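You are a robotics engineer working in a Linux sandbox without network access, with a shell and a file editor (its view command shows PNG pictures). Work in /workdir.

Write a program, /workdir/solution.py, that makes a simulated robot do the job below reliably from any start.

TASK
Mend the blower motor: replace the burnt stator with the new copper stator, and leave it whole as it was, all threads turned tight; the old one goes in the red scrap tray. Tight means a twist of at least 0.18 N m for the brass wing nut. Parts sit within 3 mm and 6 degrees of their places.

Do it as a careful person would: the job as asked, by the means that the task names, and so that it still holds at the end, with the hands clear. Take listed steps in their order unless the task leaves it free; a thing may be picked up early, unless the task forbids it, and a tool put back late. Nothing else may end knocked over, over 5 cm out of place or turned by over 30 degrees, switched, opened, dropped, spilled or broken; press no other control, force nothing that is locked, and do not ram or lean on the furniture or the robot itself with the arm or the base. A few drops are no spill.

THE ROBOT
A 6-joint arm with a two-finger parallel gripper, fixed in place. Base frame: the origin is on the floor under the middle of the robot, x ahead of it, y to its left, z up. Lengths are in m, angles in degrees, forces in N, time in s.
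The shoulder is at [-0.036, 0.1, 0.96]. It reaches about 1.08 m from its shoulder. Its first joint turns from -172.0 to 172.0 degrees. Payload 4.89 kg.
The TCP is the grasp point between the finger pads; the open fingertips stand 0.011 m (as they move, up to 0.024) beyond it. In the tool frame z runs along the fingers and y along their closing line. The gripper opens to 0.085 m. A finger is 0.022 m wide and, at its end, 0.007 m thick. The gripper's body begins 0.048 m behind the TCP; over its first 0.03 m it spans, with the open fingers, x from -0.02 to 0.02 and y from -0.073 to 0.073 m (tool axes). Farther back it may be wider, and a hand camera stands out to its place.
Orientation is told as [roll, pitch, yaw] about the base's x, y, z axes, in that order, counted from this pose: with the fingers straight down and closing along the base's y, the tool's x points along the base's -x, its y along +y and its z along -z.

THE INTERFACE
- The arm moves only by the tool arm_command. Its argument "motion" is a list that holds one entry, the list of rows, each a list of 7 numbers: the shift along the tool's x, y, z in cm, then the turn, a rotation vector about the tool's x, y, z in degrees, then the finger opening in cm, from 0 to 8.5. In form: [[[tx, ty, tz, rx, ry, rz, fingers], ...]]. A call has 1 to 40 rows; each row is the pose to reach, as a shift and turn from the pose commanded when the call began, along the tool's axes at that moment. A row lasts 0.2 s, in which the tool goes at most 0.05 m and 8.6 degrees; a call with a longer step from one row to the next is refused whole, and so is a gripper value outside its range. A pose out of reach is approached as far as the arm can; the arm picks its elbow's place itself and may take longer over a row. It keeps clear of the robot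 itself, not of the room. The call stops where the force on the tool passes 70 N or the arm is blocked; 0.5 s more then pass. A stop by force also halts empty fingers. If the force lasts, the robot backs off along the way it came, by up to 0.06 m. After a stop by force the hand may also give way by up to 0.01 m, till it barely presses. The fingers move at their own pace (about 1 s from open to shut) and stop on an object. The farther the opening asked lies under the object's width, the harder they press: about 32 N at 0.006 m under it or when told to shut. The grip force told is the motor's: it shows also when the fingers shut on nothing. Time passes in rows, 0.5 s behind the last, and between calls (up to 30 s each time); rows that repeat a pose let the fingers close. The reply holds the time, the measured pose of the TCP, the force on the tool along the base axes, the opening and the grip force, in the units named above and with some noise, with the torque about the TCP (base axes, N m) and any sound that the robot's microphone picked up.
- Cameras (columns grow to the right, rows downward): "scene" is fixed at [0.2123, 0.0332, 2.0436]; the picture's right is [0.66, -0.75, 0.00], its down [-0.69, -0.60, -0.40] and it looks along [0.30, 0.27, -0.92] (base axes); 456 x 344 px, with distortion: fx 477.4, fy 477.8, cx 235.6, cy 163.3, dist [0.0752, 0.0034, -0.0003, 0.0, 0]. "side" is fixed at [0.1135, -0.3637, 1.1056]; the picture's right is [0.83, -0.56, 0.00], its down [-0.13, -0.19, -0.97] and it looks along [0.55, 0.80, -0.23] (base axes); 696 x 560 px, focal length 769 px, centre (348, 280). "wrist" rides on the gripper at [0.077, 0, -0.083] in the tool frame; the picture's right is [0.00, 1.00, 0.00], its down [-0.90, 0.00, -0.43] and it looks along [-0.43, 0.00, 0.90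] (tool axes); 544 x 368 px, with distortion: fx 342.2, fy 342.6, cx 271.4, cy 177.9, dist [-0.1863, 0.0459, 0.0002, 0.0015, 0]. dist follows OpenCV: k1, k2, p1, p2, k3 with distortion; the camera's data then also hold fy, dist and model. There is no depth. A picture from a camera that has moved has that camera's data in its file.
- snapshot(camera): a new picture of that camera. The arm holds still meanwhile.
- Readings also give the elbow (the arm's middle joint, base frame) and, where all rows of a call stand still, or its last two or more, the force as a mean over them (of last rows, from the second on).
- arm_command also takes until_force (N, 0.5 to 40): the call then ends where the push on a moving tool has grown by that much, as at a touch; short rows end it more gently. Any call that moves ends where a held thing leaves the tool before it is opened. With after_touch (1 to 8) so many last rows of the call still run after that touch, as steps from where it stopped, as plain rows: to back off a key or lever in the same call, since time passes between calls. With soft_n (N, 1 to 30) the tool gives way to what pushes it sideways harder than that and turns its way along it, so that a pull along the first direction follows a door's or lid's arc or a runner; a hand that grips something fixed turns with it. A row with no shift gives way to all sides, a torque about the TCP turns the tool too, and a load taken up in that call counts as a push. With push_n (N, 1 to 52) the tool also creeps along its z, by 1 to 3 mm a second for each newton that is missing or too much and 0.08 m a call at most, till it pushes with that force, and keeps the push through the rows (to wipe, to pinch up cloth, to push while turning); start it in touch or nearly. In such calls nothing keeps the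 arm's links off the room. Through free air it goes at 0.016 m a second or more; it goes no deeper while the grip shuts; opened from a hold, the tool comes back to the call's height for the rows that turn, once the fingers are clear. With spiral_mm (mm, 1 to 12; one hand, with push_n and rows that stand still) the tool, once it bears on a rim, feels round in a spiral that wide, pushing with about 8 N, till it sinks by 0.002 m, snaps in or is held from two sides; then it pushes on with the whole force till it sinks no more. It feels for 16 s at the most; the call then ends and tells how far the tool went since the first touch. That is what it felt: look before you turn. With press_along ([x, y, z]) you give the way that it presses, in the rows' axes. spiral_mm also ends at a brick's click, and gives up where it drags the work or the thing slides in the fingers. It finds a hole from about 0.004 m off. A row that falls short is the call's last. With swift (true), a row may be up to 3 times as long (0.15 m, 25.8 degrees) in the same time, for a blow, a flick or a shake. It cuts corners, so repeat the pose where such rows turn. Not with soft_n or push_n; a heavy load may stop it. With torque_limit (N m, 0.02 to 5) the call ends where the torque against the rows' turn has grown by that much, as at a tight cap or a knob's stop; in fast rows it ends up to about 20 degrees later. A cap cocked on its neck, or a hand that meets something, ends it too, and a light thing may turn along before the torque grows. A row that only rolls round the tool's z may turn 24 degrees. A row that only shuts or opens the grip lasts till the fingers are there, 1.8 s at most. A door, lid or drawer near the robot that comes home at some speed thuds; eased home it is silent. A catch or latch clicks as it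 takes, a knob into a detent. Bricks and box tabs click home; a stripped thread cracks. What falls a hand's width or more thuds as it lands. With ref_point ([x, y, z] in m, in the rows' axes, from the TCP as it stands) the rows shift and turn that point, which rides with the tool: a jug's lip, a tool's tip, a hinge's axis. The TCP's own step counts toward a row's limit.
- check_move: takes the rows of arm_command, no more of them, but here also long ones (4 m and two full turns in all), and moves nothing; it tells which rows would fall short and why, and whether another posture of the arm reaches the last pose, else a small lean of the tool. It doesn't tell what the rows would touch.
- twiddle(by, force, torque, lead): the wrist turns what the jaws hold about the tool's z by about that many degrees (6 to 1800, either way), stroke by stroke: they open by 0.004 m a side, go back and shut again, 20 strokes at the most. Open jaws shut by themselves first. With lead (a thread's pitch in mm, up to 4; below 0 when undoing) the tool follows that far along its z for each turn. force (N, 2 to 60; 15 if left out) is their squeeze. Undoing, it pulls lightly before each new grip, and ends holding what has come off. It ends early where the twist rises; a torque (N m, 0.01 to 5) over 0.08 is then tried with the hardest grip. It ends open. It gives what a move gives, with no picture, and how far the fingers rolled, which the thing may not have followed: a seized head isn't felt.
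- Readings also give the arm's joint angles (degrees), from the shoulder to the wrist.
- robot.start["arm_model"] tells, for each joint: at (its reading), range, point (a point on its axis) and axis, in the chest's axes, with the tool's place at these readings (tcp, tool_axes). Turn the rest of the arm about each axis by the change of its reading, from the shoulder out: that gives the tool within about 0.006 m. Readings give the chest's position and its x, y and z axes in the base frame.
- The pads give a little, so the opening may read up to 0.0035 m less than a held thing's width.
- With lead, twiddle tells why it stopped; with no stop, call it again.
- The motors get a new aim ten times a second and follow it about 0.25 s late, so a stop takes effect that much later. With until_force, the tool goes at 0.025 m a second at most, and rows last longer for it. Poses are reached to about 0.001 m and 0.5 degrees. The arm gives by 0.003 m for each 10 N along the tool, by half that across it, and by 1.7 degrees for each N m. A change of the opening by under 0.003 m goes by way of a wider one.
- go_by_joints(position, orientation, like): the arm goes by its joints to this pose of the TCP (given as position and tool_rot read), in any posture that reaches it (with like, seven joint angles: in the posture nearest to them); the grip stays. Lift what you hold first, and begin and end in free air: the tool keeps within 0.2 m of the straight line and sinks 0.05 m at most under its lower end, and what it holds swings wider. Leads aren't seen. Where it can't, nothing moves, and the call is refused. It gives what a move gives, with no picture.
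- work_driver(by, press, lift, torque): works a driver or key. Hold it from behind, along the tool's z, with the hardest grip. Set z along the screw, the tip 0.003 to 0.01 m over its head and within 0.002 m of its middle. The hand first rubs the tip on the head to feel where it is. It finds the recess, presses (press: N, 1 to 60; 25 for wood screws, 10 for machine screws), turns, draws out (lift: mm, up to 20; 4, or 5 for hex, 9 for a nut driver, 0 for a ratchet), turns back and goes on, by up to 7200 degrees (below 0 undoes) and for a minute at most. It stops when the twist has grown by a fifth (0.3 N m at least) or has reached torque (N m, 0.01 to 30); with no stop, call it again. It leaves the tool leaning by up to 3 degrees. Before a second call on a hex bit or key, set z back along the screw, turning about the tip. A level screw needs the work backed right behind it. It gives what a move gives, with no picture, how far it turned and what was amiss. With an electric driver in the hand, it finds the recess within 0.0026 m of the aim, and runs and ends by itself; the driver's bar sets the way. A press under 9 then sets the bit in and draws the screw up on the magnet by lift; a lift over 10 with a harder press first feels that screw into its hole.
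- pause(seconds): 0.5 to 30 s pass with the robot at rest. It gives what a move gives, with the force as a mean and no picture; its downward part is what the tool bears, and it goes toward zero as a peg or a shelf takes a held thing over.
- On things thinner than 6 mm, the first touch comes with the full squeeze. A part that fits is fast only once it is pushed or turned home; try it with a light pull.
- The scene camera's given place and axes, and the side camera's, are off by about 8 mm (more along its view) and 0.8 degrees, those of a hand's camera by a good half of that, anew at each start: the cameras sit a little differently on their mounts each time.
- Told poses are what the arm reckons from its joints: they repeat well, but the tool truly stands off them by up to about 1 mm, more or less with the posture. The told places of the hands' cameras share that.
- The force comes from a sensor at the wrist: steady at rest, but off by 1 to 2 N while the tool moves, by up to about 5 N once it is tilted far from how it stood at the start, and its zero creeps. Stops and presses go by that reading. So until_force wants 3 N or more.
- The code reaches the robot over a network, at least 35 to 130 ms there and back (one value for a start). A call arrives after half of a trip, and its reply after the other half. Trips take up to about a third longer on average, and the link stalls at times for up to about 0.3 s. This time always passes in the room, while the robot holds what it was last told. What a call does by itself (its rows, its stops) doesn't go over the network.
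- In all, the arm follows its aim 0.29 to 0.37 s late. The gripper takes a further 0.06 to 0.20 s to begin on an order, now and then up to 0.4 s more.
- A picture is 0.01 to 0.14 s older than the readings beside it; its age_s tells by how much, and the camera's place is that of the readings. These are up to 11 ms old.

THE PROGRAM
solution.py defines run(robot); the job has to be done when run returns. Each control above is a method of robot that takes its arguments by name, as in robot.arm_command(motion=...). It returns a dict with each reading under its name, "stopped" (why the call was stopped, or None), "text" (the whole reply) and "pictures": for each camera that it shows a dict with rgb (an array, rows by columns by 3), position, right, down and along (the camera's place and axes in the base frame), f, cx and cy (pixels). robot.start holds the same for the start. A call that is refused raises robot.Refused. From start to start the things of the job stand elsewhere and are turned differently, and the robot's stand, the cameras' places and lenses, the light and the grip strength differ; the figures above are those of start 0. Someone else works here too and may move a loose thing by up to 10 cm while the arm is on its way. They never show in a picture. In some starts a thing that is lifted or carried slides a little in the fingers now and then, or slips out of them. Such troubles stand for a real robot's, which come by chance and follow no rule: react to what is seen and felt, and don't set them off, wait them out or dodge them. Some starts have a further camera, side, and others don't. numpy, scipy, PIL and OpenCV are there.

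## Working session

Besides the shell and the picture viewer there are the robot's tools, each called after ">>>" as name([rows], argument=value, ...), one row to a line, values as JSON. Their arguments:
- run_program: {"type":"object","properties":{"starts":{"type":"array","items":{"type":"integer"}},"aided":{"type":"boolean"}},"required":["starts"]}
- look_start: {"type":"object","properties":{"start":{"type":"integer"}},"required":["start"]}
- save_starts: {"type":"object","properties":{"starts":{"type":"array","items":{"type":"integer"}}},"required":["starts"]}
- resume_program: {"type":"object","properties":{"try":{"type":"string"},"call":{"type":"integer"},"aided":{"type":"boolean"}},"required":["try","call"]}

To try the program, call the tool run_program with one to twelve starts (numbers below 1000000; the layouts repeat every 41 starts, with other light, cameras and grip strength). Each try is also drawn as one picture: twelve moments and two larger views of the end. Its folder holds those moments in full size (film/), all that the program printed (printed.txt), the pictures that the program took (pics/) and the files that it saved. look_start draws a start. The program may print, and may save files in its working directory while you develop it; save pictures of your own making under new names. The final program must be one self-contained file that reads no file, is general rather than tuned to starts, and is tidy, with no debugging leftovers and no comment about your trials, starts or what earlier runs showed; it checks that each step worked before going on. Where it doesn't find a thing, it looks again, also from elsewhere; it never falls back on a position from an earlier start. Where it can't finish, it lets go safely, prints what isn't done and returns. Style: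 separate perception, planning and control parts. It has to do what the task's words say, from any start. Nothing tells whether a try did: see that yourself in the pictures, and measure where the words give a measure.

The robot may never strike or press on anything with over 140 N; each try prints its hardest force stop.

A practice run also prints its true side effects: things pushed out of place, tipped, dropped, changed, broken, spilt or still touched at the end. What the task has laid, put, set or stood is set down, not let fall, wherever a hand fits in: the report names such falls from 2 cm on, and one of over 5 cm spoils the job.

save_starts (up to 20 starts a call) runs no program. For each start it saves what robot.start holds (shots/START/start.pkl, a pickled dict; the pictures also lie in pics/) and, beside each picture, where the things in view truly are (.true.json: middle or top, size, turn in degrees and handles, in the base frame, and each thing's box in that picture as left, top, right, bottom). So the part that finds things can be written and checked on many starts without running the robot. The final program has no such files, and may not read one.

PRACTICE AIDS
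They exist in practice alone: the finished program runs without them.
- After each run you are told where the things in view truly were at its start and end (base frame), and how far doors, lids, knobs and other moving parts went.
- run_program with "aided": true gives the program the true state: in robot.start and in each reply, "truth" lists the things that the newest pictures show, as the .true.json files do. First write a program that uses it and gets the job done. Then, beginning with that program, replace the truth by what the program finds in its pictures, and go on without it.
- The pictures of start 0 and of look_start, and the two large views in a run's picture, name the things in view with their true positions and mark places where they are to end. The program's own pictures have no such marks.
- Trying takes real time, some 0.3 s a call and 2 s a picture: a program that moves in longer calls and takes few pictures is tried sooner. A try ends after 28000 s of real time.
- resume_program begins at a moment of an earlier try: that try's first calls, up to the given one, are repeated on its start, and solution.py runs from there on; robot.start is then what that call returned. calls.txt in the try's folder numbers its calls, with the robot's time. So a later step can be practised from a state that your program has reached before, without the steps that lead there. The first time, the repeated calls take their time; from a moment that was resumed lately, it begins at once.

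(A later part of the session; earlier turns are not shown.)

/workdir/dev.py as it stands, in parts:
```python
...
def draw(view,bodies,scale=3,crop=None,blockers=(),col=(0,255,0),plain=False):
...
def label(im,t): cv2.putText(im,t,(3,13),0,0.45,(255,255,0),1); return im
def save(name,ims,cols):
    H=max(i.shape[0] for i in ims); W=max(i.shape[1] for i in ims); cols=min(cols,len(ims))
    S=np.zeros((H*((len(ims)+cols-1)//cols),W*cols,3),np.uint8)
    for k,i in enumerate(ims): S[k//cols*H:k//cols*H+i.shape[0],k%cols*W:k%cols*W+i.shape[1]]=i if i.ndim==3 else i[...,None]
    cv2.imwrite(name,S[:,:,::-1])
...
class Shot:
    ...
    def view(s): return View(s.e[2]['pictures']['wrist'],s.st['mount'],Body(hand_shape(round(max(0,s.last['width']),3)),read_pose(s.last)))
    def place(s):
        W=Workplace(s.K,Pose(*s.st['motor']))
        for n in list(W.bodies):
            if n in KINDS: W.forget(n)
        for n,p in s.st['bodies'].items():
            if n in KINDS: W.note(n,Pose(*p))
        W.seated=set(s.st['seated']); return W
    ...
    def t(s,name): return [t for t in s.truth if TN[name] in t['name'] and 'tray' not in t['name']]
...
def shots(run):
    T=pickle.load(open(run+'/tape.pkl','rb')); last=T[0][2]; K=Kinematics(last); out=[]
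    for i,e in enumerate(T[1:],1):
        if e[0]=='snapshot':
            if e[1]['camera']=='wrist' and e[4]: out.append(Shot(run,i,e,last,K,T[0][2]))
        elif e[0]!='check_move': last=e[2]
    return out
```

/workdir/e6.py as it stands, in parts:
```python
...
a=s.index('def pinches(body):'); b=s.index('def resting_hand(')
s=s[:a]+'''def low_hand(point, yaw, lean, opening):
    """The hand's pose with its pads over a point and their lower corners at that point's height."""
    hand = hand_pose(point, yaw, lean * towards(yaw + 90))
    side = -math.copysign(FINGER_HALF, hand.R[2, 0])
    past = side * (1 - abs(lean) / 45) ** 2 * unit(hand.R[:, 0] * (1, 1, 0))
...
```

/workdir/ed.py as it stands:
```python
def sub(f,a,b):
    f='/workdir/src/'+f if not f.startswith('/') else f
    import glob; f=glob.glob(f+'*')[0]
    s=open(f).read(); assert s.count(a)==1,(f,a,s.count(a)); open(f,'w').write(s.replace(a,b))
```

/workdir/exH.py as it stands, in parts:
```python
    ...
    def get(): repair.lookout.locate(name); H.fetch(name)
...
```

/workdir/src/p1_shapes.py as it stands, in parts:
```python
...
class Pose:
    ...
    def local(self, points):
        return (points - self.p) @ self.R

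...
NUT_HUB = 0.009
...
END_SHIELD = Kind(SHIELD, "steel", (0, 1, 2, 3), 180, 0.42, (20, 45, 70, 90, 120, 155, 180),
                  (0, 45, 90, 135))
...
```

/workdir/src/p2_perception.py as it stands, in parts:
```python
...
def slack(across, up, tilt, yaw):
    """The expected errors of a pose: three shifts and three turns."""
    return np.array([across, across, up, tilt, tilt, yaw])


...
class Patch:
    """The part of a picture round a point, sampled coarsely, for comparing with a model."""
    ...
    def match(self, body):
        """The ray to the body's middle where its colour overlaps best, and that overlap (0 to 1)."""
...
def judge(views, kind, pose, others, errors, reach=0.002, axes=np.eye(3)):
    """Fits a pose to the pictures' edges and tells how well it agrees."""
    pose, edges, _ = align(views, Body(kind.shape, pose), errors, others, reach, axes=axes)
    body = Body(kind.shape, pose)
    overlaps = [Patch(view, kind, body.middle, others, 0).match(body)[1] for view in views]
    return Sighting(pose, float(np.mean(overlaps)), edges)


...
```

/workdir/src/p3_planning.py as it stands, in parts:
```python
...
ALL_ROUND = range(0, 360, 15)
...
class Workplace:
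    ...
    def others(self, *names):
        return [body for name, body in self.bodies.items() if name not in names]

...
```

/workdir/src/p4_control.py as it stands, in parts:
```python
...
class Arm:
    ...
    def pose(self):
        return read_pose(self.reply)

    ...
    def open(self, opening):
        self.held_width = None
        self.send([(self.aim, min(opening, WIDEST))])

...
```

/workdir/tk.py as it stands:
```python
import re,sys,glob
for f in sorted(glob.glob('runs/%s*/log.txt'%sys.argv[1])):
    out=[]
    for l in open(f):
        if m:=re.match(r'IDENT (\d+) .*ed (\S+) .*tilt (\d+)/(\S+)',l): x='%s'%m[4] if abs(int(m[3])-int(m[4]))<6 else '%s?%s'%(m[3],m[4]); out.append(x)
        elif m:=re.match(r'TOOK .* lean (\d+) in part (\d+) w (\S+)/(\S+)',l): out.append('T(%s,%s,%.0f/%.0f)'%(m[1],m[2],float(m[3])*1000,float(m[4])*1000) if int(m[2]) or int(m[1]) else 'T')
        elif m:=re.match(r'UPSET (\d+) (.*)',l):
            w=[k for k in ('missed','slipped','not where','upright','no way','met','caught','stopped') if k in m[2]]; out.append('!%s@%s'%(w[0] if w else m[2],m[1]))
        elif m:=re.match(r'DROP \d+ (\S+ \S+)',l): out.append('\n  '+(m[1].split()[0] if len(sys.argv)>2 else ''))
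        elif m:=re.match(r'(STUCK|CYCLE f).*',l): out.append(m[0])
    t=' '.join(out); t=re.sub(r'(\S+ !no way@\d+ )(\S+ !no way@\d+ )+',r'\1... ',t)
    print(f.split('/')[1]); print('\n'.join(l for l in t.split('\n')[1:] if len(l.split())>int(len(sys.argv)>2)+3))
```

```bash
cd /workdir; python3 tk.py 030; cat t32.py; sed -n '/^  14[0-9] /,/^  200 /p' runs/030_start27/log.txt | cut -c1-210 | head -90
```

```text
030_start0
   90 T(15,74,30/30) 0 T 
   90 T(22,68,30/30) 0 T 
   0 T T 0 T 
   70?32 68?32 120?32 0?32 73?32 69?32 115?32 115?32 0?32 0?32 32 152?32 32 T(11,28,80/80) 0 T 
   180 T(34,147,81/80) 19?180 84?180 149?180 32?180 52?180 0?180 68?180 2?180 123?180 82?180 0?180 135?180 117?180 47?180 94?180 66?180 69?180 71?180 168?180 76?180 87?180 124?180 180 38?180 70?180 141?180 155?180 0?180 151?180 0?180 0?180 STUCK 429 the end shield cannot be found CYCLE failed end shield the end shield cannot be found 0 T 0 0 T 
   0?180 T 0 T 
   0?180 T !slipped@539 0?180 T
030_start12
   90 T(0,90,9/16) 90 T(15,75,30/30) 0 T 
   90 90 T(15,77,30/30) 0 T 
   90 T(0,91,9/16) 90 T(15,75,30/30) 0 T T 0 T 
   167?0 0 117?0 78?0 114?0 36?0 112?0 0 35?0 164?0 71?0 73?0 131?0 49?0 67?0 131?0 131?0 9?0 90?0 68?0 0 24?0 62?0 73?0 79?0 0 113?0 0 172?0 0 159?0 90?0 0 STUCK 388 the end shield cannot be found CYCLE failed end shield the end shield cannot be found 0 T 0 0 T 
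   10?142 38?142 T(38,0,73/73) T 
030_start13
   90 T(15,77,30/30) 0 T 
   87 T(0,86,16/19) 90 T(15,73,30/30) 0 T T 0 T 
   180 T(35,147,80/80) 93 !not where@292 93 T(58,35,81/80) 0 T 
   95?45 161?45 0?45 75?45 45 157?45 0?45 122?45 0?45 154?45 73?45 24?45 0?45 45 45 T(8,40,22/22) 0 T 0 T 0 0 T 
   56?15 57?15 0?15 0?15 52?15 15 T(14,0,73/73) 
   0?180 T 0 T 
   69?90 69?90 65?90 65?90 63?90 15?90 !missed@563 0?90 0?90 10?90 !missed@583 0?90 !missed@597 0?90 !missed@611 0?90 !missed@627 11?90 !missed@641 0?90 0?90 11?90 !missed@661 0?90 !missed@677 STUCK 677 the same step goes wrong again and again CYCLE failed old stator the same step goes wrong again and again
030_start2
   90 90 T(15,72,30/30) 0 T 
   90 T(15,73,30/30) 0 T 
   90 T(0,88,16/19) 90 T(15,73,30/30) 0 T T 0 T 
   180 T(34,147,80/80) 86?93 93 T(60,35,81/80) 0 T 0 T 0 0 T 
   0?90 0?90 0?90 0?90 STUCK 440 the new stator cannot be found CYCLE failed new stator the new stator cannot be found 0 T 
030_start22
   0 T 0 T 
   0 T T 0 T 
   180 T(35,147,80/80) 93 T(60,35,81/80) 0 T 
   122?180 130?180 67?180 162?180 92?180 13?180 49?180 52?180 0?180 0?180 78?180 0?180 0?180 88?180 0?180 83?180 4?180 117?180 46?180 89?180 79?180 38?180 73?180 0?180 68?180 112?180 0?180 151?180 164?180 147?180 42?180 148?180 18?180 79?180 125?180 STUCK 401 the end shield cannot be found CYCLE failed end shield the end shield cannot be found 0 T !slipped@414 0 0 0 T 0 0 T 
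   0?180 0?180 T T T 
   54?125 T(13,45,73/73) !slipped@567 53?127 T(53,0,62/62)
030_start27
   121 !missed@147 121 !missed@161 90 !missed@175 90 !missed@189 90 !missed@203 90 !missed@219 90 !missed@233 90 !missed@247 STUCK 247 the same step goes wrong again and again CYCLE failed right nut the same step goes wrong again and again T 0 T 
   0 56?0 115?0 66?0 43?0 0 39?0 46?0 35?0 154?0 35?0 158?0 178?0 0 66?0 71?0 165?0 176?0 0 T 
   180 T(33,147,80/80) 93 93 T(59,40,22/22) 0 T 
   82?44 154?44 170?44 44 T(44,0,22/22) 0 T 0 0 T 
   33?0 0 T 0 T 0 T 
   52 T(11,45,73/73) 0 T 
030_start3
   0 0 T(8,8,29/30) 0 T 
   90 90 T(15,78,30/30) 0 T 
   121 T(38,82,30/30) 0 T T 0 T 
   117?22 80?22 22 T(22,0,22/22) 
   85?44 126?44 44 !not where@303 44 !not where@316 130?44 44 104?44 0?44 44 44 !not where@339 64?44 0?44 127?44 52?44 44 44 !not where@362 119?44 127?44 !not where@372 0?44 0?44 0?44 44 !not where@389 63?44 68?44 72?44 71?44 92?44 66?44 118?44 120?44 99?44 50?44 117?44 67?44 44 !not where@432 44 !not where@445 STUCK 445 the same step goes wrong again and again CYCLE failed end shield the same step goes wrong again and again 0 !met@455 0 86?0 67?0 71?0 64?0 0 0 72?0 0 89?0 72?0 0 !missed@502 0 12?0 !missed@520 0 0 !missed@539 0 0 !missed@559 0 0 !missed@577 0 0 !missed@596 0 9?0 !missed@614 STUCK 614 the same step goes wrong again and again
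030_start5
   90 T(15,76,30/30) 0 T 
   90 T(0,91,9/17) 90 T(15,75,30/30) 0 T T 0 T 
   0?60 114?60 0?60 0?60 60 60 122?60 48?60 144?60 156?60 45?60 0?60 122?60 0?60 112?60 0?60 123?60 40?60 116?60 104?60 164?60 0?60 71?60 88?60 0?60 91?60 109?60 129?60 68?60 130?60 124?60 0?60 60 178?60 0?60 119?60 STUCK 373 the end shield cannot be found CYCLE failed end shield the end shield cannot be found 0 T 0 0 T 
   0?180 T !slipped@445 0 T 
   0?180 81?180 0?180 0?180 0?180 0?180 0?180 0?180 75?180 56?180 61?180 0?180 66?180 0?180 75?180 91?180 103?180 0?180 0?180 73?180 92?180 94?180 0?180 71?180 82?180 61?180 0?180 47?180 STUCK 544 the old stator cannot be found CYCLE failed old stator the old stator cannot be found
030_start8
   90 T(15,76,30/30) 0 T 
   88 !no way@169 ... 88 !met@185 88 !no way@191 88 !missed@206 89 !no way@212 78?89 !missed@226 119?86 !not where@237 STUCK 237 the same step goes wrong again and again CYCLE failed right nut the same step goes wrong again and again T 0 T 
   179 T(34,147,80/80) 89?177 177 T(33,147,81/80) 93 T(37,60,22/22) 0 T 
   35 T(35,0,22/22) 0 T 0 0 T 
   STUCK 439 the new stator cannot be found CYCLE failed new stator the new stator cannot be found 0 T 
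   36?144 37?144 T(17,45,73/73) !slipped@473 0 0 59?0 0 85?0 24?0 0 0 0 0 0 0 84?0 0 0 27?0 0 0 0 0 9?0 51?0 16?0 0 30?0 83?0 0 STUCK 551 the old stator cannot be found CYCLE failed old stator the old stator cannot be found
030_start9
   0 T !slipped@162 0 T 
   121 T(38,84,30/30) 0 T T 0 T 
   103?180 132?180 0?180 105?180 114?180 0?180 171?180 144?180 121?180 30?180 131?180 154?180 180 37?180 29?180 75?180 121?180 89?180 0?180 71?180 11?180 180 180 4?180 0?180 154?180 0?180 0?180 170?180 0?180 STUCK 345 the end shield cannot be found CYCLE failed end shield the end shield cannot be found 0 T 0 0 T 
   0 !missed@397 0 T 
   0 T 0 0 T 
   0?90 46?90 0?90 0?90 0?90 66?90 0?90 8?90 68?90 0?90 0?90 0?90 0?90 0?90 47?90 70?90 0?90 0?90 0?90 48?90 0?90 0?90 10?90 0?90 0?90 !missed@537 12?90 0?90 71?90 57?90 17?90 11?90 47?90 75?90 0?90 71?90 5?90 9?90 13?90 0?90 19?90 90 74?90 98?90 15?90 38?90 90 70?90 0?90 76?90 0?90 0?90 28?90 0?90 42?90 17?90 49?90 7?90 0?90 70?90 STUCK 631 the old stator cannot be found CYCLE failed old stator the old stator cannot be found
exec(open('dev.py').read())
import re
def pairs(pattern):
    for run in sorted(glob.glob('runs/'+pattern)):
        try: S=shots(run)
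        except Exception: continue
        L=open(run+'/log.txt').read(); done=set()
        for m in re.finditer(r'^IDENT (\d+) (.*?) ov (\S+) ed (\S+)',L,re.M):
            i=int(m[1]); k=[k for k,s in enumerate(S) if s.i==i]
            if not k or i in done: continue
            done.add(i); a,b=S[k[0]-1],S[k[0]]; W=b.place(); name=m[2]
            if 'nut' in name:
                hand=read_pose(b.last)@b.K.camera
                name=min((n for n in NUTS if n in W.bodies),key=lambda n:np.linalg.norm(np.cross(W.bodies[n].middle-hand.p,hand.axis)))
            yield a,b,name,W
def evaluate(a,b,name,W):
    kind=KINDS[name]; point=W.bodies[name].middle; W.forget(name); views=[a.view(),b.view()]
    seen=identify(views,kind,point,W.others(),W.level)
    if np.linalg.norm(seen.pose@kind.shape.middle-point)>0.4*kind.shape.radius:
        seen=identify(views,kind,seen.pose@kind.shape.middle,W.others(),W.level)
    c=seen.pose@kind.shape.middle; ts=b.t(name) or a.t(name)
    t=min(ts,key=lambda t:np.linalg.norm(c-t['centre'])) if ts else None
    err=(c-b.off-t['centre'])*1000 if t else np.full(3,999.)
    hint=np.linalg.norm(point-b.off-t['centre'])*1000 if t else 999
    return seen,err,t,hint,views
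if __name__=='__main__':
  kinds=sys.argv[2].split(','); only=len(sys.argv)>3; E=[]
  for a,b,name,W in pairs(sys.argv[1]):
    if not any(k in name for k in kinds): continue
    if only and (not any(t.get("tilt",0)%180>3 or (t.get("tilt",0)>3 and "stator" not in name) for t in b.t(name)) or min(np.linalg.norm(W.bodies[name].middle-t["centre"]) for t in b.t(name))>0.08): continue
    t0=time.time(); seen,err,t,hint,_=evaluate(a,b,name,W)
    if t and not t.get('tilt') and seen.pose.tilt<0.1 and np.linalg.norm(err)<3: E.append([*err,wrap(seen.pose.yaw-t['yaw'],180),seen.overlap,seen.edges]); continue
    print(b.id,name,'hint %.0f'%hint,'err',err.round(1),'tilt %.0f/%s'%(seen.pose.tilt,t and t.get('tilt')),'dyaw %.0f'%(wrap(seen.pose.yaw-t['yaw'],180) if t else 0),'ov %.2f ed %.2f'%(seen.overlap,seen.edges),seen.fits(KINDS[name]),'%.1fs'%(time.time()-t0))
  if E: E=np.array(E); print(len(E),'mean',E.mean(0),'sd',E.std(0),'min',E.min(0))
  140 t353 pick.go.move 6  0.6533 0.7267 0.8002 | 0.2 -14.9 -15.0 F 0.1 -0.3 0.6 Tz 0.02 w 0.0217 0.1  
  141 snap wrist pick_anyhow.pick.confirm
JUDGE 141 left nut ov 0.92 ed 0.61 err [ 0.3 -0.  -1.4] tilt 122/121 dyaw -0.5
  142 t354 pick_anyhow.pick.move 1  0.6533 0.7267 0.8002 | 0.2 -14.9 -15.0 F 0.1 -0.4 0.4 Tz 0.03 w 0.0217 0.0  
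  143 t357 pick_anyhow.pick.feel 8 until=4 0.6611 0.7246 0.77 | 0.2 -14.9 -15.0 F -0.7 -1.6 0.8 Tz 0.09 w 0.0217 0.0  
  144 snap wrist pick_anyhow.pick.confirm
JUDGE 144 left nut ov 0.91 ed 0.59 err [ 0.1 -0.1 -1.4] tilt 122/121 dyaw -0.6
  145 t358 pick_anyhow.pick.move 2  0.661 0.7246 0.77 | 0.2 -14.9 -15.0 F -0.4 -1.2 0.7 Tz 0.06 w 0.0217 0.0  
  146 t359 take.grip.open 1  0.6607 0.7248 0.7738 | 0.3 -14.9 -15.0 F -1.29 -1.56 4.02 Tz 0.03 w 0.0 6.9  
  147 t361 pick.take.open 1  0.6607 0.7248 0.7739 | 0.2 -14.9 -15.0 F -0.09 -0.76 0.68 Tz 0.06 w 0.022 0.1  
UPSET 147 the fingers missed the right nut
  148 t362 _p.recover.open 1  0.6607 0.7248 0.7739 | 0.2 -14.9 -15.0 F -0.09 -0.84 0.61 Tz 0.05 w 0.03 0.1  
  149 t365 _p.recover.feel 12 until=20 0.6483 0.7277 0.8177 | 0.2 -14.9 -15.0 F -0.2 -0.5 -0.2 Tz 0.02 w 0.03 0.0  
  150 t367 examine.go.move 6  0.6437 0.7046 0.8186 | -0.1 0.0 -24.8 F 0.2 -0.3 0.3 Tz 0.01 w 0.0851 0.0  
  151 snap wrist get.locate.examine
  152 t371 examine.go.move 18  0.6443 0.7041 0.8181 | 0.1 -0.1 95.2 F 0.1 -0.6 0.7 Tz 0.02 w 0.0851 0.1  
  153 snap wrist get.locate.examine
IDENT 153 left nut ov 0.89 ed 0.61 err [ 0.7  0.7 -1.6] tilt 122/121 dyaw -0.5
  154 t377 pick.go.move 17  0.6544 0.7259 0.8002 | 0.1 -15.1 0.0 F -0.1 -0.3 0.6 Tz 0.02 w 0.0217 0.0  
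  155 snap wrist pick_anyhow.pick.confirm
JUDGE 155 left nut ov 0.90 ed 0.64 err [ 0.6  0.4 -1.6] tilt 122/121 dyaw -0.4
  156 t378 pick_anyhow.pick.move 1  0.6545 0.7259 0.8002 | 0.1 -15.1 0.1 F 0.2 -0.1 0.5 Tz 0.02 w 0.0217 0.1  
  157 t380 pick_anyhow.pick.feel 8 until=4 0.6631 0.7259 0.7702 | 0.1 -15.1 0.1 F 0.5 -0.1 0.8 Tz 0.02 w 0.0217 0.1  
  158 snap wrist pick_anyhow.pick.confirm
JUDGE 158 left nut ov 0.91 ed 0.60 err [ 0.6  0.3 -1.6] tilt 122/121 dyaw -0.5
  159 t381 pick_anyhow.pick.move 2  0.6629 0.7259 0.7699 | 0.1 -15.1 0.1 F 1.1 -0.1 1.1 Tz 0.02 w 0.0217 0.1  
  160 t387 take.grip.open 1  0.6629 0.7262 0.774 | 0.2 -15.2 0.0 F -0.45 -1.03 6.79 Tz 0.04 w 0.0 6.2  
  161 t389 pick.take.open 1  0.6626 0.7264 0.7731 | 0.1 -15.1 0.1 F 0.31 -0.46 1.0 Tz 0.04 w 0.022 0.0  
UPSET 161 the fingers missed the right nut
  162 t390 _p.recover.open 1  0.6626 0.7264 0.7732 | 0.1 -15.1 0.1 F 0.46 -0.3 0.69 Tz 0.04 w 0.03 0.1  
  163 t393 _p.recover.feel 12 until=20 0.6494 0.7259 0.8178 | 0.1 -15.1 0.1 F 0.4 -0.7 0.7 Tz 0.02 w 0.03 0.1  
  164 t395 examine.go.move 8  0.6439 0.7041 0.818 | 0.0 0.1 -24.7 F 0.1 0.1 0.3 Tz 0.02 w 0.0847 0.1  
  165 snap wrist get.locate.examine
  166 t400 examine.go.move 18  0.6451 0.7039 0.8184 | 0.2 -0.1 95.2 F 0.2 -0.1 0.2 Tz 0.0 w 0.0847 0.2  
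  167 snap wrist get.locate.examine
IDENT 167 left nut ov 0.83 ed 0.56 err [ 0.5 -0.2 -0.7] tilt 89/90 dyaw -1.0
  168 t404 pick.go.move 9  0.6555 0.7168 0.8005 | 0.0 -14.9 59.9 F 0.2 0.8 1.0 Tz 0.0 w 0.0308 0.0  
  169 snap wrist pick_anyhow.pick.confirm
JUDGE 169 left nut ov 0.87 ed 0.54 err [ 0.7 -0.  -0.7] tilt 89/90 dyaw -1.3
  170 t405 pick_anyhow.pick.move 1  0.656 0.7177 0.8003 | 0.0 -14.9 59.9 F 0.4 -0.2 0.5 Tz 0.02 w 0.0308 0.1  
  171 t407 pick_anyhow.pick.feel 8 until=4 0.66 0.725 0.769 | 0.0 -14.9 59.9 F 0.5 0.3 1.3 Tz 0.02 w 0.0308 0.1  
  172 snap wrist pick_anyhow.pick.confirm
JUDGE 172 left nut ov 0.91 ed 0.52 err [ 0.8  0.2 -0.7] tilt 89/90 dyaw -2.0
  173 t408 pick_anyhow.pick.move 2  0.66 0.725 0.7691 | 0.0 -14.9 58.9 F 0.2 0.2 1.8 Tz 0.03 w 0.0308 0.1  
  174 t414 take.grip.open 1  0.6603 0.7246 0.7725 | -0.1 -15.0 58.9 F -0.21 -0.33 5.99 Tz 0.02 w 0.0 5.9  
  175 t416 pick.take.open 1  0.6602 0.7245 0.7727 | 0.0 -14.9 58.9 F 0.37 0.53 1.27 Tz 0.03 w 0.0308 0.0  
UPSET 175 the fingers missed the right nut
  176 t417 _p.recover.open 1  0.6602 0.7245 0.7727 | 0.0 -14.9 58.9 F 0.43 0.47 1.28 Tz 0.02 w 0.0388 0.1  
  177 t420 _p.recover.feel 12 until=20 0.6534 0.7138 0.817 | 0.0 -14.9 58.9 F 0.2 0.2 0.8 Tz 0.01 w 0.0388 0.0  
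  178 t424 examine.go.move 17  0.6454 0.703 0.8192 | 0.1 -0.1 -24.7 F 0.3 -0.4 0.3 Tz 0.01 w 0.0847 0.0  
  179 snap wrist get.locate.examine
  180 t429 examine.go.move 18  0.6464 0.7024 0.8196 | -0.1 -0.1 95.3 F 0.0 -0.2 0.2 Tz 0.02 w 0.0847 0.1  
  181 snap wrist get.locate.examine
IDENT 181 left nut ov 0.77 ed 0.56 err [ 0.2  0.1 -0.1] tilt 85/90 dyaw 1.1
  182 t434 pick.go.move 15  0.6524 0.7241 0.7997 | 0.0 -15.2 15.0 F 0.3 -0.7 0.9 Tz 0.04 w 0.0224 0.1  
  183 snap wrist pick_anyhow.pick.confirm
JUDGE 183 left nut ov 0.89 ed 0.52 err [ 0.4 -0.2 -0.1] tilt 85/90 dyaw 1.3
  184 t435 pick_anyhow.pick.move 1  0.6524 0.7241 0.7999 | 0.0 -15.2 15.0 F 0.4 -0.4 1.5 Tz 0.03 w 0.0224 0.0  
  185 t437 pick_anyhow.pick.feel 8 until=4 0.6608 0.7259 0.7696 | 0.0 -15.2 15.0 F 0.2 0.2 1.1 Tz 0.03 w 0.0224 0.0  
  186 snap wrist pick_anyhow.pick.confirm
JUDGE 186 left nut ov 0.87 ed 0.56 err [ 0.1  0.1 -0.1] tilt 85/90 dyaw 2.1
  187 t438 pick_anyhow.pick.move 2  0.6606 0.726 0.7696 | 0.0 -15.2 15.7 F -0.3 -0.1 1.6 Tz 0.03 w 0.0224 0.0  
  188 t440 take.grip.open 1  0.6602 0.726 0.7722 | -0.2 -15.2 16.2 F -0.25 -1.87 4.42 Tz 0.03 w 0.0 26.8  
  189 t442 pick.take.open 1  0.66 0.7259 0.7722 | -0.1 -15.2 16.2 F 0.44 -0.45 1.14 Tz 0.04 w 0.0228 0.0  
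UPSET 189 the fingers missed the right nut
  190 t443 _p.recover.open 1  0.66 0.7259 0.7723 | -0.1 -15.2 16.2 F 0.53 -0.44 1.0 Tz 0.04 w 0.0308 0.0  
  191 t446 _p.recover.feel 12 until=20 0.648 0.7224 0.818 | -0.1 -15.2 16.2 F 0.6 -0.4 0.9 Tz 0.03 w 0.0308 0.2  
  192 t449 examine.go.move 10  0.6423 0.7062 0.82 | 0.0 -0.2 -24.3 F 0.5 -0.3 0.4 Tz 0.02 w 0.0847 0.0  
  193 snap wrist get.locate.examine
  194 t453 examine.go.move 18  0.6425 0.7058 0.8198 | 0.1 -0.2 95.3 F 0.3 -0.2 0.0 Tz 0.03 w 0.0847 0.2  
  195 snap wrist get.locate.examine
IDENT 195 left nut ov 0.78 ed 0.58 err [0.6 0.3 0.3] tilt 86/90 dyaw 2.1
  196 t458 pick.go.move 11  0.6543 0.7237 0.8 | 0.1 -15.1 45.1 F 0.4 0.3 1.4 Tz 0.02 w 0.0344 0.0  
  197 snap wrist pick_anyhow.pick.confirm
JUDGE 197 left nut ov 0.84 ed 0.56 err [ 0.4 -0.   0.3] tilt 86/90 dyaw 2.2
  198 t459 pick_anyhow.pick.move 1  0.6543 0.7237 0.8 | 0.1 -15.1 45.1 F 0.1 0.1 1.9 Tz 0.02 w 0.0344 0.1  
  199 t461 pick_anyhow.pick.feel 9 until=4 0.6596 0.7288 0.7691 | 0.1 -15.1 45.1 F 0.7 0.0 1.7 Tz 0.05 w 0.0344 0.0  
  200 snap wrist pick_anyhow.pick.confirm
```

```bash
cd /workdir; cat > t40.py <<'E'
exec(open('dev.py').read())
S={s.i:s for s in shots('runs/030_start27')}
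ims=[]
for i in (139,141,144,153,167,172,186,200):
    if i not in S: continue
    s=S[i]; W=s.place(); b=W.bodies.get('right nut')
    print(i,[(W.motor.local(np.array(t['centre'])+s.off).round(4),t.get('tilt'),t['yaw']) for t in s.t('right nut')], b and (W.motor.local(b.middle).round(4), b.bottom-W.level), s.off)
    ims.append(label(draw(s.view(),[b],3,60,blockers=W.others('right nut')),str(i)))
save('v/a.png',ims,4)
E
python3 t40.py
```

```text
139 [(array([-0.1379, -0.0722,  0.008 ]), 0, 90.0), (array([-0.147 , -0.0172,  0.006 ]), 121, 154.0)] (array([-0.1473, -0.0171,  0.0059]), np.float64(-0.0001050574450960351)) [ 0.0003 -0.0002 -0.0008]
141 [(array([-0.1379, -0.0722,  0.008 ]), 0, 90.0), (array([-0.147 , -0.0172,  0.006 ]), 121, 154.0)] (array([-0.1472, -0.0174,  0.0053]), np.float64(-0.0005418492557389687)) [ 0.0003 -0.0002 -0.0008]
144 [(array([-0.1379, -0.0722,  0.008 ]), 0, 90.0), (array([-0.147 , -0.0172,  0.006 ]), 121, 154.0)] (array([-0.1471, -0.0172,  0.0053]), np.float64(-0.0005418492557389687)) [ 0.0003 -0.0002 -0.0008]
153 [(array([-0.1379, -0.0722,  0.008 ]), 0, 90.0), (array([-0.148 , -0.0162,  0.006 ]), 121, 155.0)] (array([-0.147 , -0.0174,  0.0053]), np.float64(-0.0005418492557389687)) [ 0.0003 -0.0002 -0.0008]
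167 [(array([-0.1379, -0.0722,  0.008 ]), 0, 90.0), (array([-0.146 , -0.0152,  0.006 ]), 90, 164.0)] (array([-0.1484, -0.0159,  0.0051]), np.float64(-0.0007189910762321894)) [ 0.0003 -0.0002 -0.0008]
172 [(array([-0.1379, -0.0722,  0.008 ]), 0, 90.0), (array([-0.146 , -0.0152,  0.006 ]), 90, 164.0)] (array([-0.1461, -0.0147,  0.006 ]), np.float64(-0.0005811615971330619)) [ 0.0003 -0.0002 -0.0008]
186 [(array([-0.1379, -0.0722,  0.008 ]), 0, 90.0), (array([-0.15  , -0.0182,  0.006 ]), 90, 157.0)] (array([-0.15  , -0.0181,  0.0067]), np.float64(-0.0004529263008075102)) [ 0.0003 -0.0002 -0.0008]
200 [(array([-0.1379, -0.0722,  0.008 ]), 0, 90.0), (array([-0.152 , -0.0182,  0.006 ]), 90, 157.0)] (array([-0.1521, -0.0181,  0.007 ]), np.float64(-1.0461144736240158e-05)) [ 0.0003 -0.0002 -0.0008]
```

View /workdir/v/a.png

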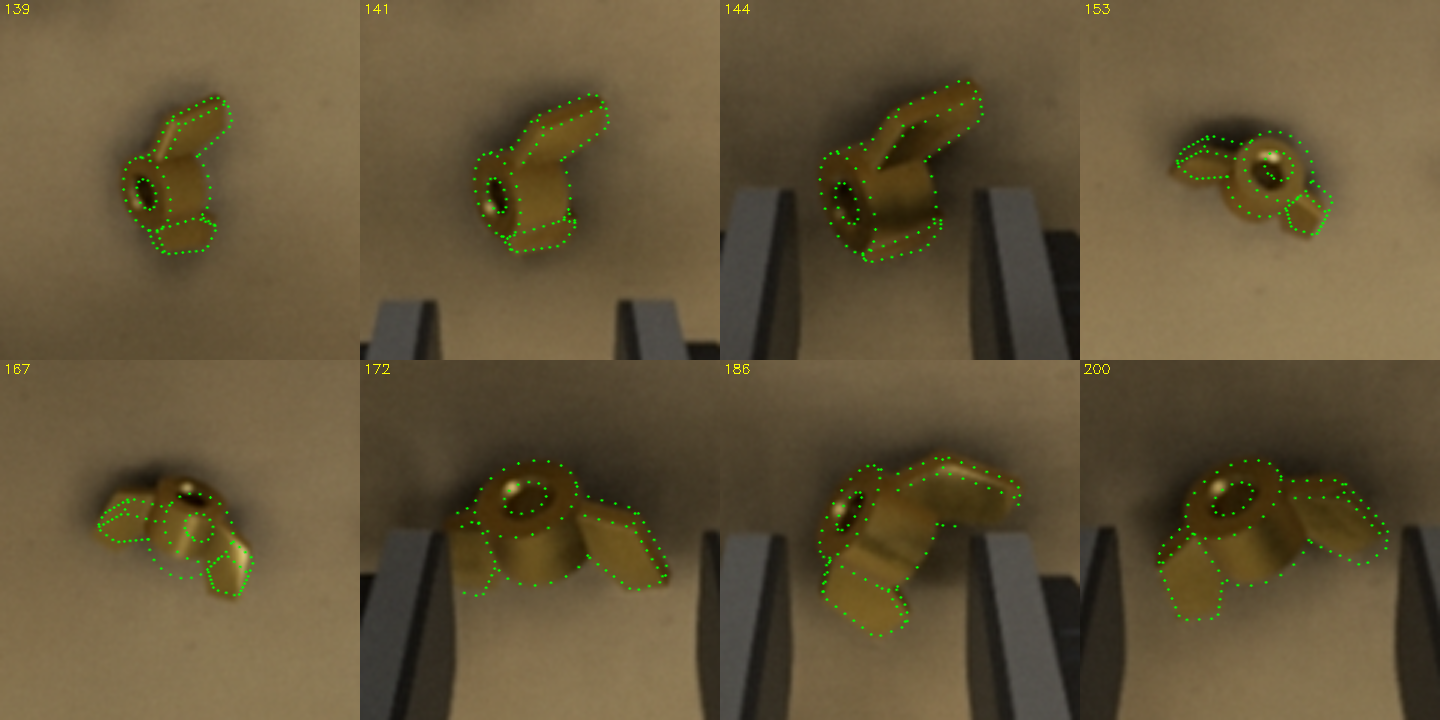

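```bash
cd /workdir; cat > t40.py <<'E'
exec(open('dev.py').read())
run,name,crop=sys.argv[1],sys.argv[2],int(sys.argv[3])
S={s.i:s for s in shots('runs/'+run)}
ims=[]
for i in map(int,sys.argv[4:]):
    if i not in S: print('no',i); continue
    s=S[i]; W=s.place(); b=W.bodies.get(name)
    print(i,s.tag,[(W.motor.local(np.array(t['centre'])+s.off).round(4),t.get('tilt'),t['yaw']) for t in s.t(name)], b and (W.motor.local(b.middle).round(4), round(b.bottom-W.level,4)))
    ims.append(label(draw(s.view(),[b] if b else [],180/crop if crop else 0.8,crop or None,blockers=W.others(name)),str(i)))
save('v/a.png',ims,4 if crop else 3)
E
grep -v '^  ' runs/030_start8/log.txt | sed -n '/IDENT 169/,/STUCK 237/p' | cut -c1-150;  grep 'snap' runs/030_start8/log.txt | awk '$1>160 && $1<240' | tr '\n' ';'; python3 t40.py 030_start8 'right nut' 70 167 169 183 189 191 199 203 226
```

```text
IDENT 169 left nut ov 0.81 ed 0.60 err [-0.6  0.5 -2. ] tilt 86/88 dyaw 0.2
UPSET 169 there is no way to grasp the right nut
IDENT 175 left nut ov 0.82 ed 0.55 err [-0.1  0.4 -3.5] tilt 89/88 dyaw -0.9
UPSET 175 there is no way to grasp the right nut
IDENT 181 left nut ov 0.84 ed 0.63 err [-0.9 -0.2  0.1] tilt 85/88 dyaw 1.2
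JUDGE 183 left nut ov 0.77 ed 0.68 err [-0.4 -0.3  0.1] tilt 85/88 dyaw 1.2
UPSET 185 the fingers met something on the way to the right nut
IDENT 191 left nut ov 0.82 ed 0.53 err [ 0.1  0.7 -4. ] tilt 89/88 dyaw -3.4
UPSET 191 there is no way to grasp the right nut
IDENT 197 left nut ov 0.86 ed 0.60 err [-0.8  0.  -0.8] tilt 89/88 dyaw 0.2
JUDGE 199 left nut ov 0.85 ed 0.69 err [-0.3 -0.  -0.8] tilt 89/88 dyaw -0.4
JUDGE 202 left nut ov 0.78 ed 0.57 err [ 0.3  0.3 -0.8] tilt 89/88 dyaw -0.4
UPSET 206 the fingers missed the right nut
IDENT 212 left nut ov 0.77 ed 0.58 err [-0.   1.1 -3.1] tilt 89/89 dyaw -0.9
UPSET 212 there is no way to grasp the right nut
IDENT 218 left nut ov 0.80 ed 0.59 err [-0.  -0.  -1.6] tilt 78/89 dyaw 1.4
JUDGE 220 left nut ov 0.84 ed 0.55 err [-0.7 -0.1 -1.6] tilt 78/89 dyaw 0.9
JUDGE 223 left nut ov 0.85 ed 0.61 err [-0.6  0.1 -1.6] tilt 78/89 dyaw 0.6
UPSET 226 the fingers missed the right nut
IDENT 232 left nut ov 0.76 ed 0.49 err [ 0.   2.4 -4.4] tilt 119/86 dyaw 8.1
JUDGE 234 left nut ov 0.71 ed 0.43 err [-0.   2.8 -4.4] tilt 119/86 dyaw 7.7
UPSET 237 the right nut is not where it was
STUCK 237 the same step goes wrong again and again
  165 snap wrist get.locate.look_at;  167 snap wrist get.locate.examine;  169 snap wrist get.locate.examine;  173 snap wrist get.locate.examine;  175 snap wrist get.locate.examine;  179 snap wrist get.locate.examine;  181 snap wrist get.locate.examine;  183 snap wrist pick_anyhow.pick.confirm;  189 snap wrist get.locate.examine;  191 snap wrist get.locate.examine;  195 snap wrist get.locate.examine;  197 snap wrist get.locate.examine;  199 snap wrist pick_anyhow.pick.confirm;  202 snap wrist pick_anyhow.pick.confirm;  210 snap wrist get.locate.examine;  212 snap wrist get.locate.examine;  216 snap wrist get.locate.examine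;  218 snap wrist get.locate.examine;  220 snap wrist pick_anyhow.pick.confirm;  223 snap wrist pick_anyhow.pick.confirm;  230 snap wrist get.locate.examine;  232 snap wrist get.locate.examine;  234 snap wrist pick_anyhow.pick.confirm;  237 snap wrist pick_anyhow.pick.confirm;167 get.locate.examine [(array([-0.0501, -0.122 ,  0.008 ]), 0, 90.0), (array([ 0.0599, -0.066 ,  0.007 ]), 88, -118.0)] (array([ 0.0601, -0.0663,  0.0066]), np.float64(-0.0001))
169 get.locate.examine [(array([-0.0501, -0.122 ,  0.008 ]), 0, 90.0), (array([ 0.0599, -0.066 ,  0.007 ]), 88, -118.0)] (array([ 0.0601, -0.0663,  0.0066]), np.float64(-0.0001))
183 pick_anyhow.pick.confirm [(array([-0.0501, -0.122 ,  0.008 ]), 0, 90.0), (array([ 0.0599, -0.066 ,  0.007 ]), 88, -118.0)] (array([ 0.0604, -0.0662,  0.0076]), np.float64(-0.0003))
189 get.locate.examine [(array([-0.0501, -0.122 ,  0.008 ]), 0, 90.0), (array([ 0.0599, -0.066 ,  0.007 ]), 88, -118.0)] (array([ 0.0606, -0.0657,  0.0076]), np.float64(-0.0003))
191 get.locate.examine [(array([-0.0501, -0.122 ,  0.008 ]), 0, 90.0), (array([ 0.0599, -0.066 ,  0.007 ]), 88, -118.0)] (array([ 0.0606, -0.0657,  0.0076]), np.float64(-0.0003))
199 pick_anyhow.pick.confirm [(array([-0.0501, -0.122 ,  0.008 ]), 0, 90.0), (array([ 0.0599, -0.066 ,  0.007 ]), 88, -118.0)] (array([ 0.0602, -0.0661,  0.0068]), np.float64(-0.0003))
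no 203
no 226
```

View /workdir/v/a.png

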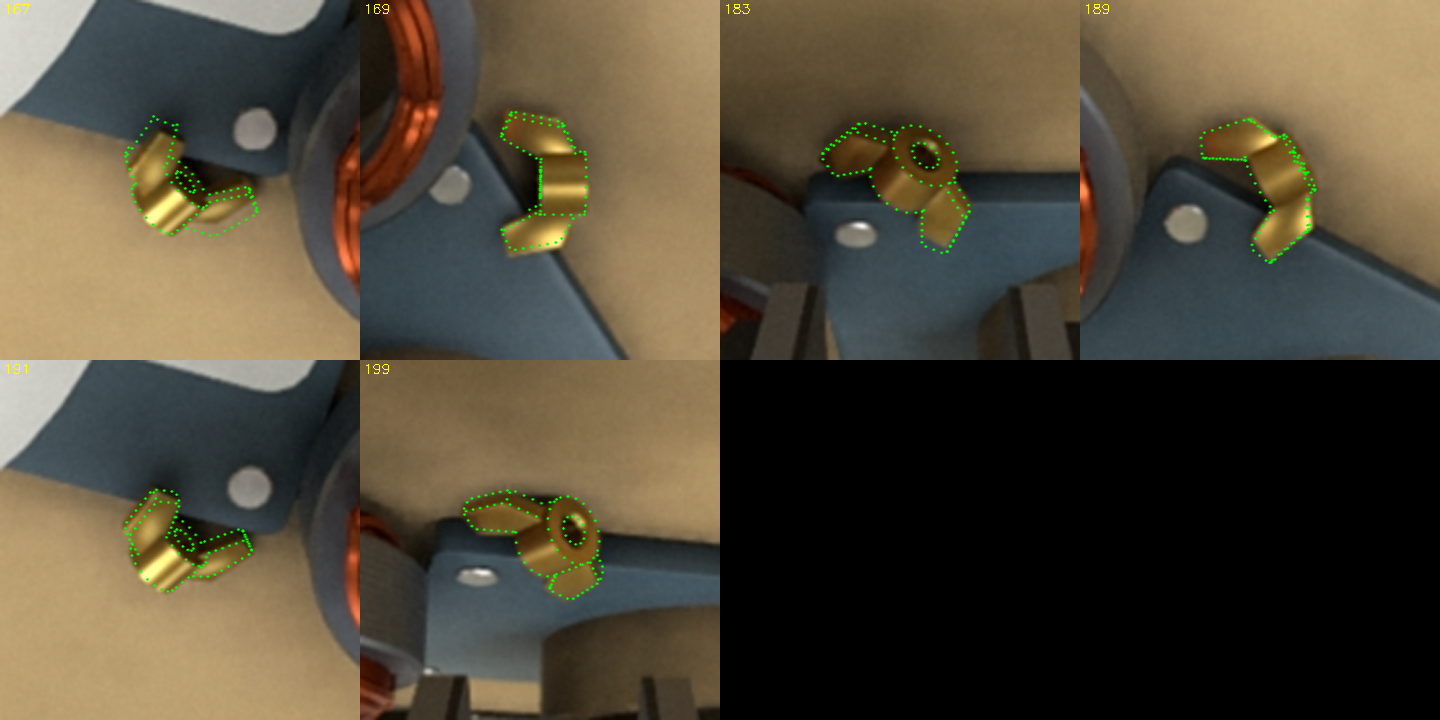

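```bash
cd /workdir; python3 - <<'E'
from ed import sub
sub('p3','''    if not nut.bottom - 0.004 < floor < nut.top - 0.003:
        return
    lines = [(yaw, nut.pose @ (NUT_HUB / 2 * Z), True) for yaw in ALL_ROUND]
''','''    hub = nut.pose @ (NUT_HUB / 2 * Z)
    if not nut.bottom - 0.004 < floor < nut.top - 0.003:
        return
    lines = [(yaw, hub, True) for yaw in ALL_ROUND if floor < hub[2] - 0.001]
''')
E
cat > t41.py <<'E'
exec(open('dev.py').read())
S={s.i:s for s in shots('runs/030_start3')}
ims=[]
for i in (303,316,339,362,372,389,432,445):
    s=S[i]; W=s.place(); name='end shield'; b=W.bodies[name]; v=s.view(); kind=END_SHIELD; others=W.others(name)
    (_,here),(ray,best)=(Patch(v,kind,b.middle,others,m).match(b) for m in (0,0.6*kind.shape.radius))
    print(i,s.tag,'here %.2f best %.2f miss %.1f'%(here,best,1000*np.linalg.norm(np.cross(ray,b.middle-v.pose.p))), judge([v],kind,b.pose,others,slack(0.001,0,0,2)).edges)
    ims.append(label(draw(v,[b],0.8,None,blockers=others),str(i))); ims.append(cv2.resize((v.tones.steel*255).astype(np.uint8),None,fx=.8,fy=.8))
save('v/a.png',ims[:8],4)
E
python3 t41.py
```

```text
303 pick_anyhow.pick.confirm here 0.63 best 0.87 miss 41.6 0.6348361968994141
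316 pick_anyhow.pick.confirm here 0.63 best 0.87 miss 41.6 0.6395297646522522
339 pick_anyhow.pick.confirm here 0.63 best 0.87 miss 41.6 0.6582834720611572
362 pick_anyhow.pick.confirm here 0.66 best 0.88 miss 42.9 0.5933516621589661
372 pick_anyhow.pick.confirm here 0.77 best 0.96 miss 29.6 0.18703486025333405
389 pick_anyhow.pick.confirm here 0.65 best 0.88 miss 42.8 0.6430937647819519
432 pick_anyhow.pick.confirm here 0.79 best 0.91 miss 46.1 0.6411598324775696
445 pick_anyhow.pick.confirm here 0.78 best 0.90 miss 46.1 0.6290570497512817
```

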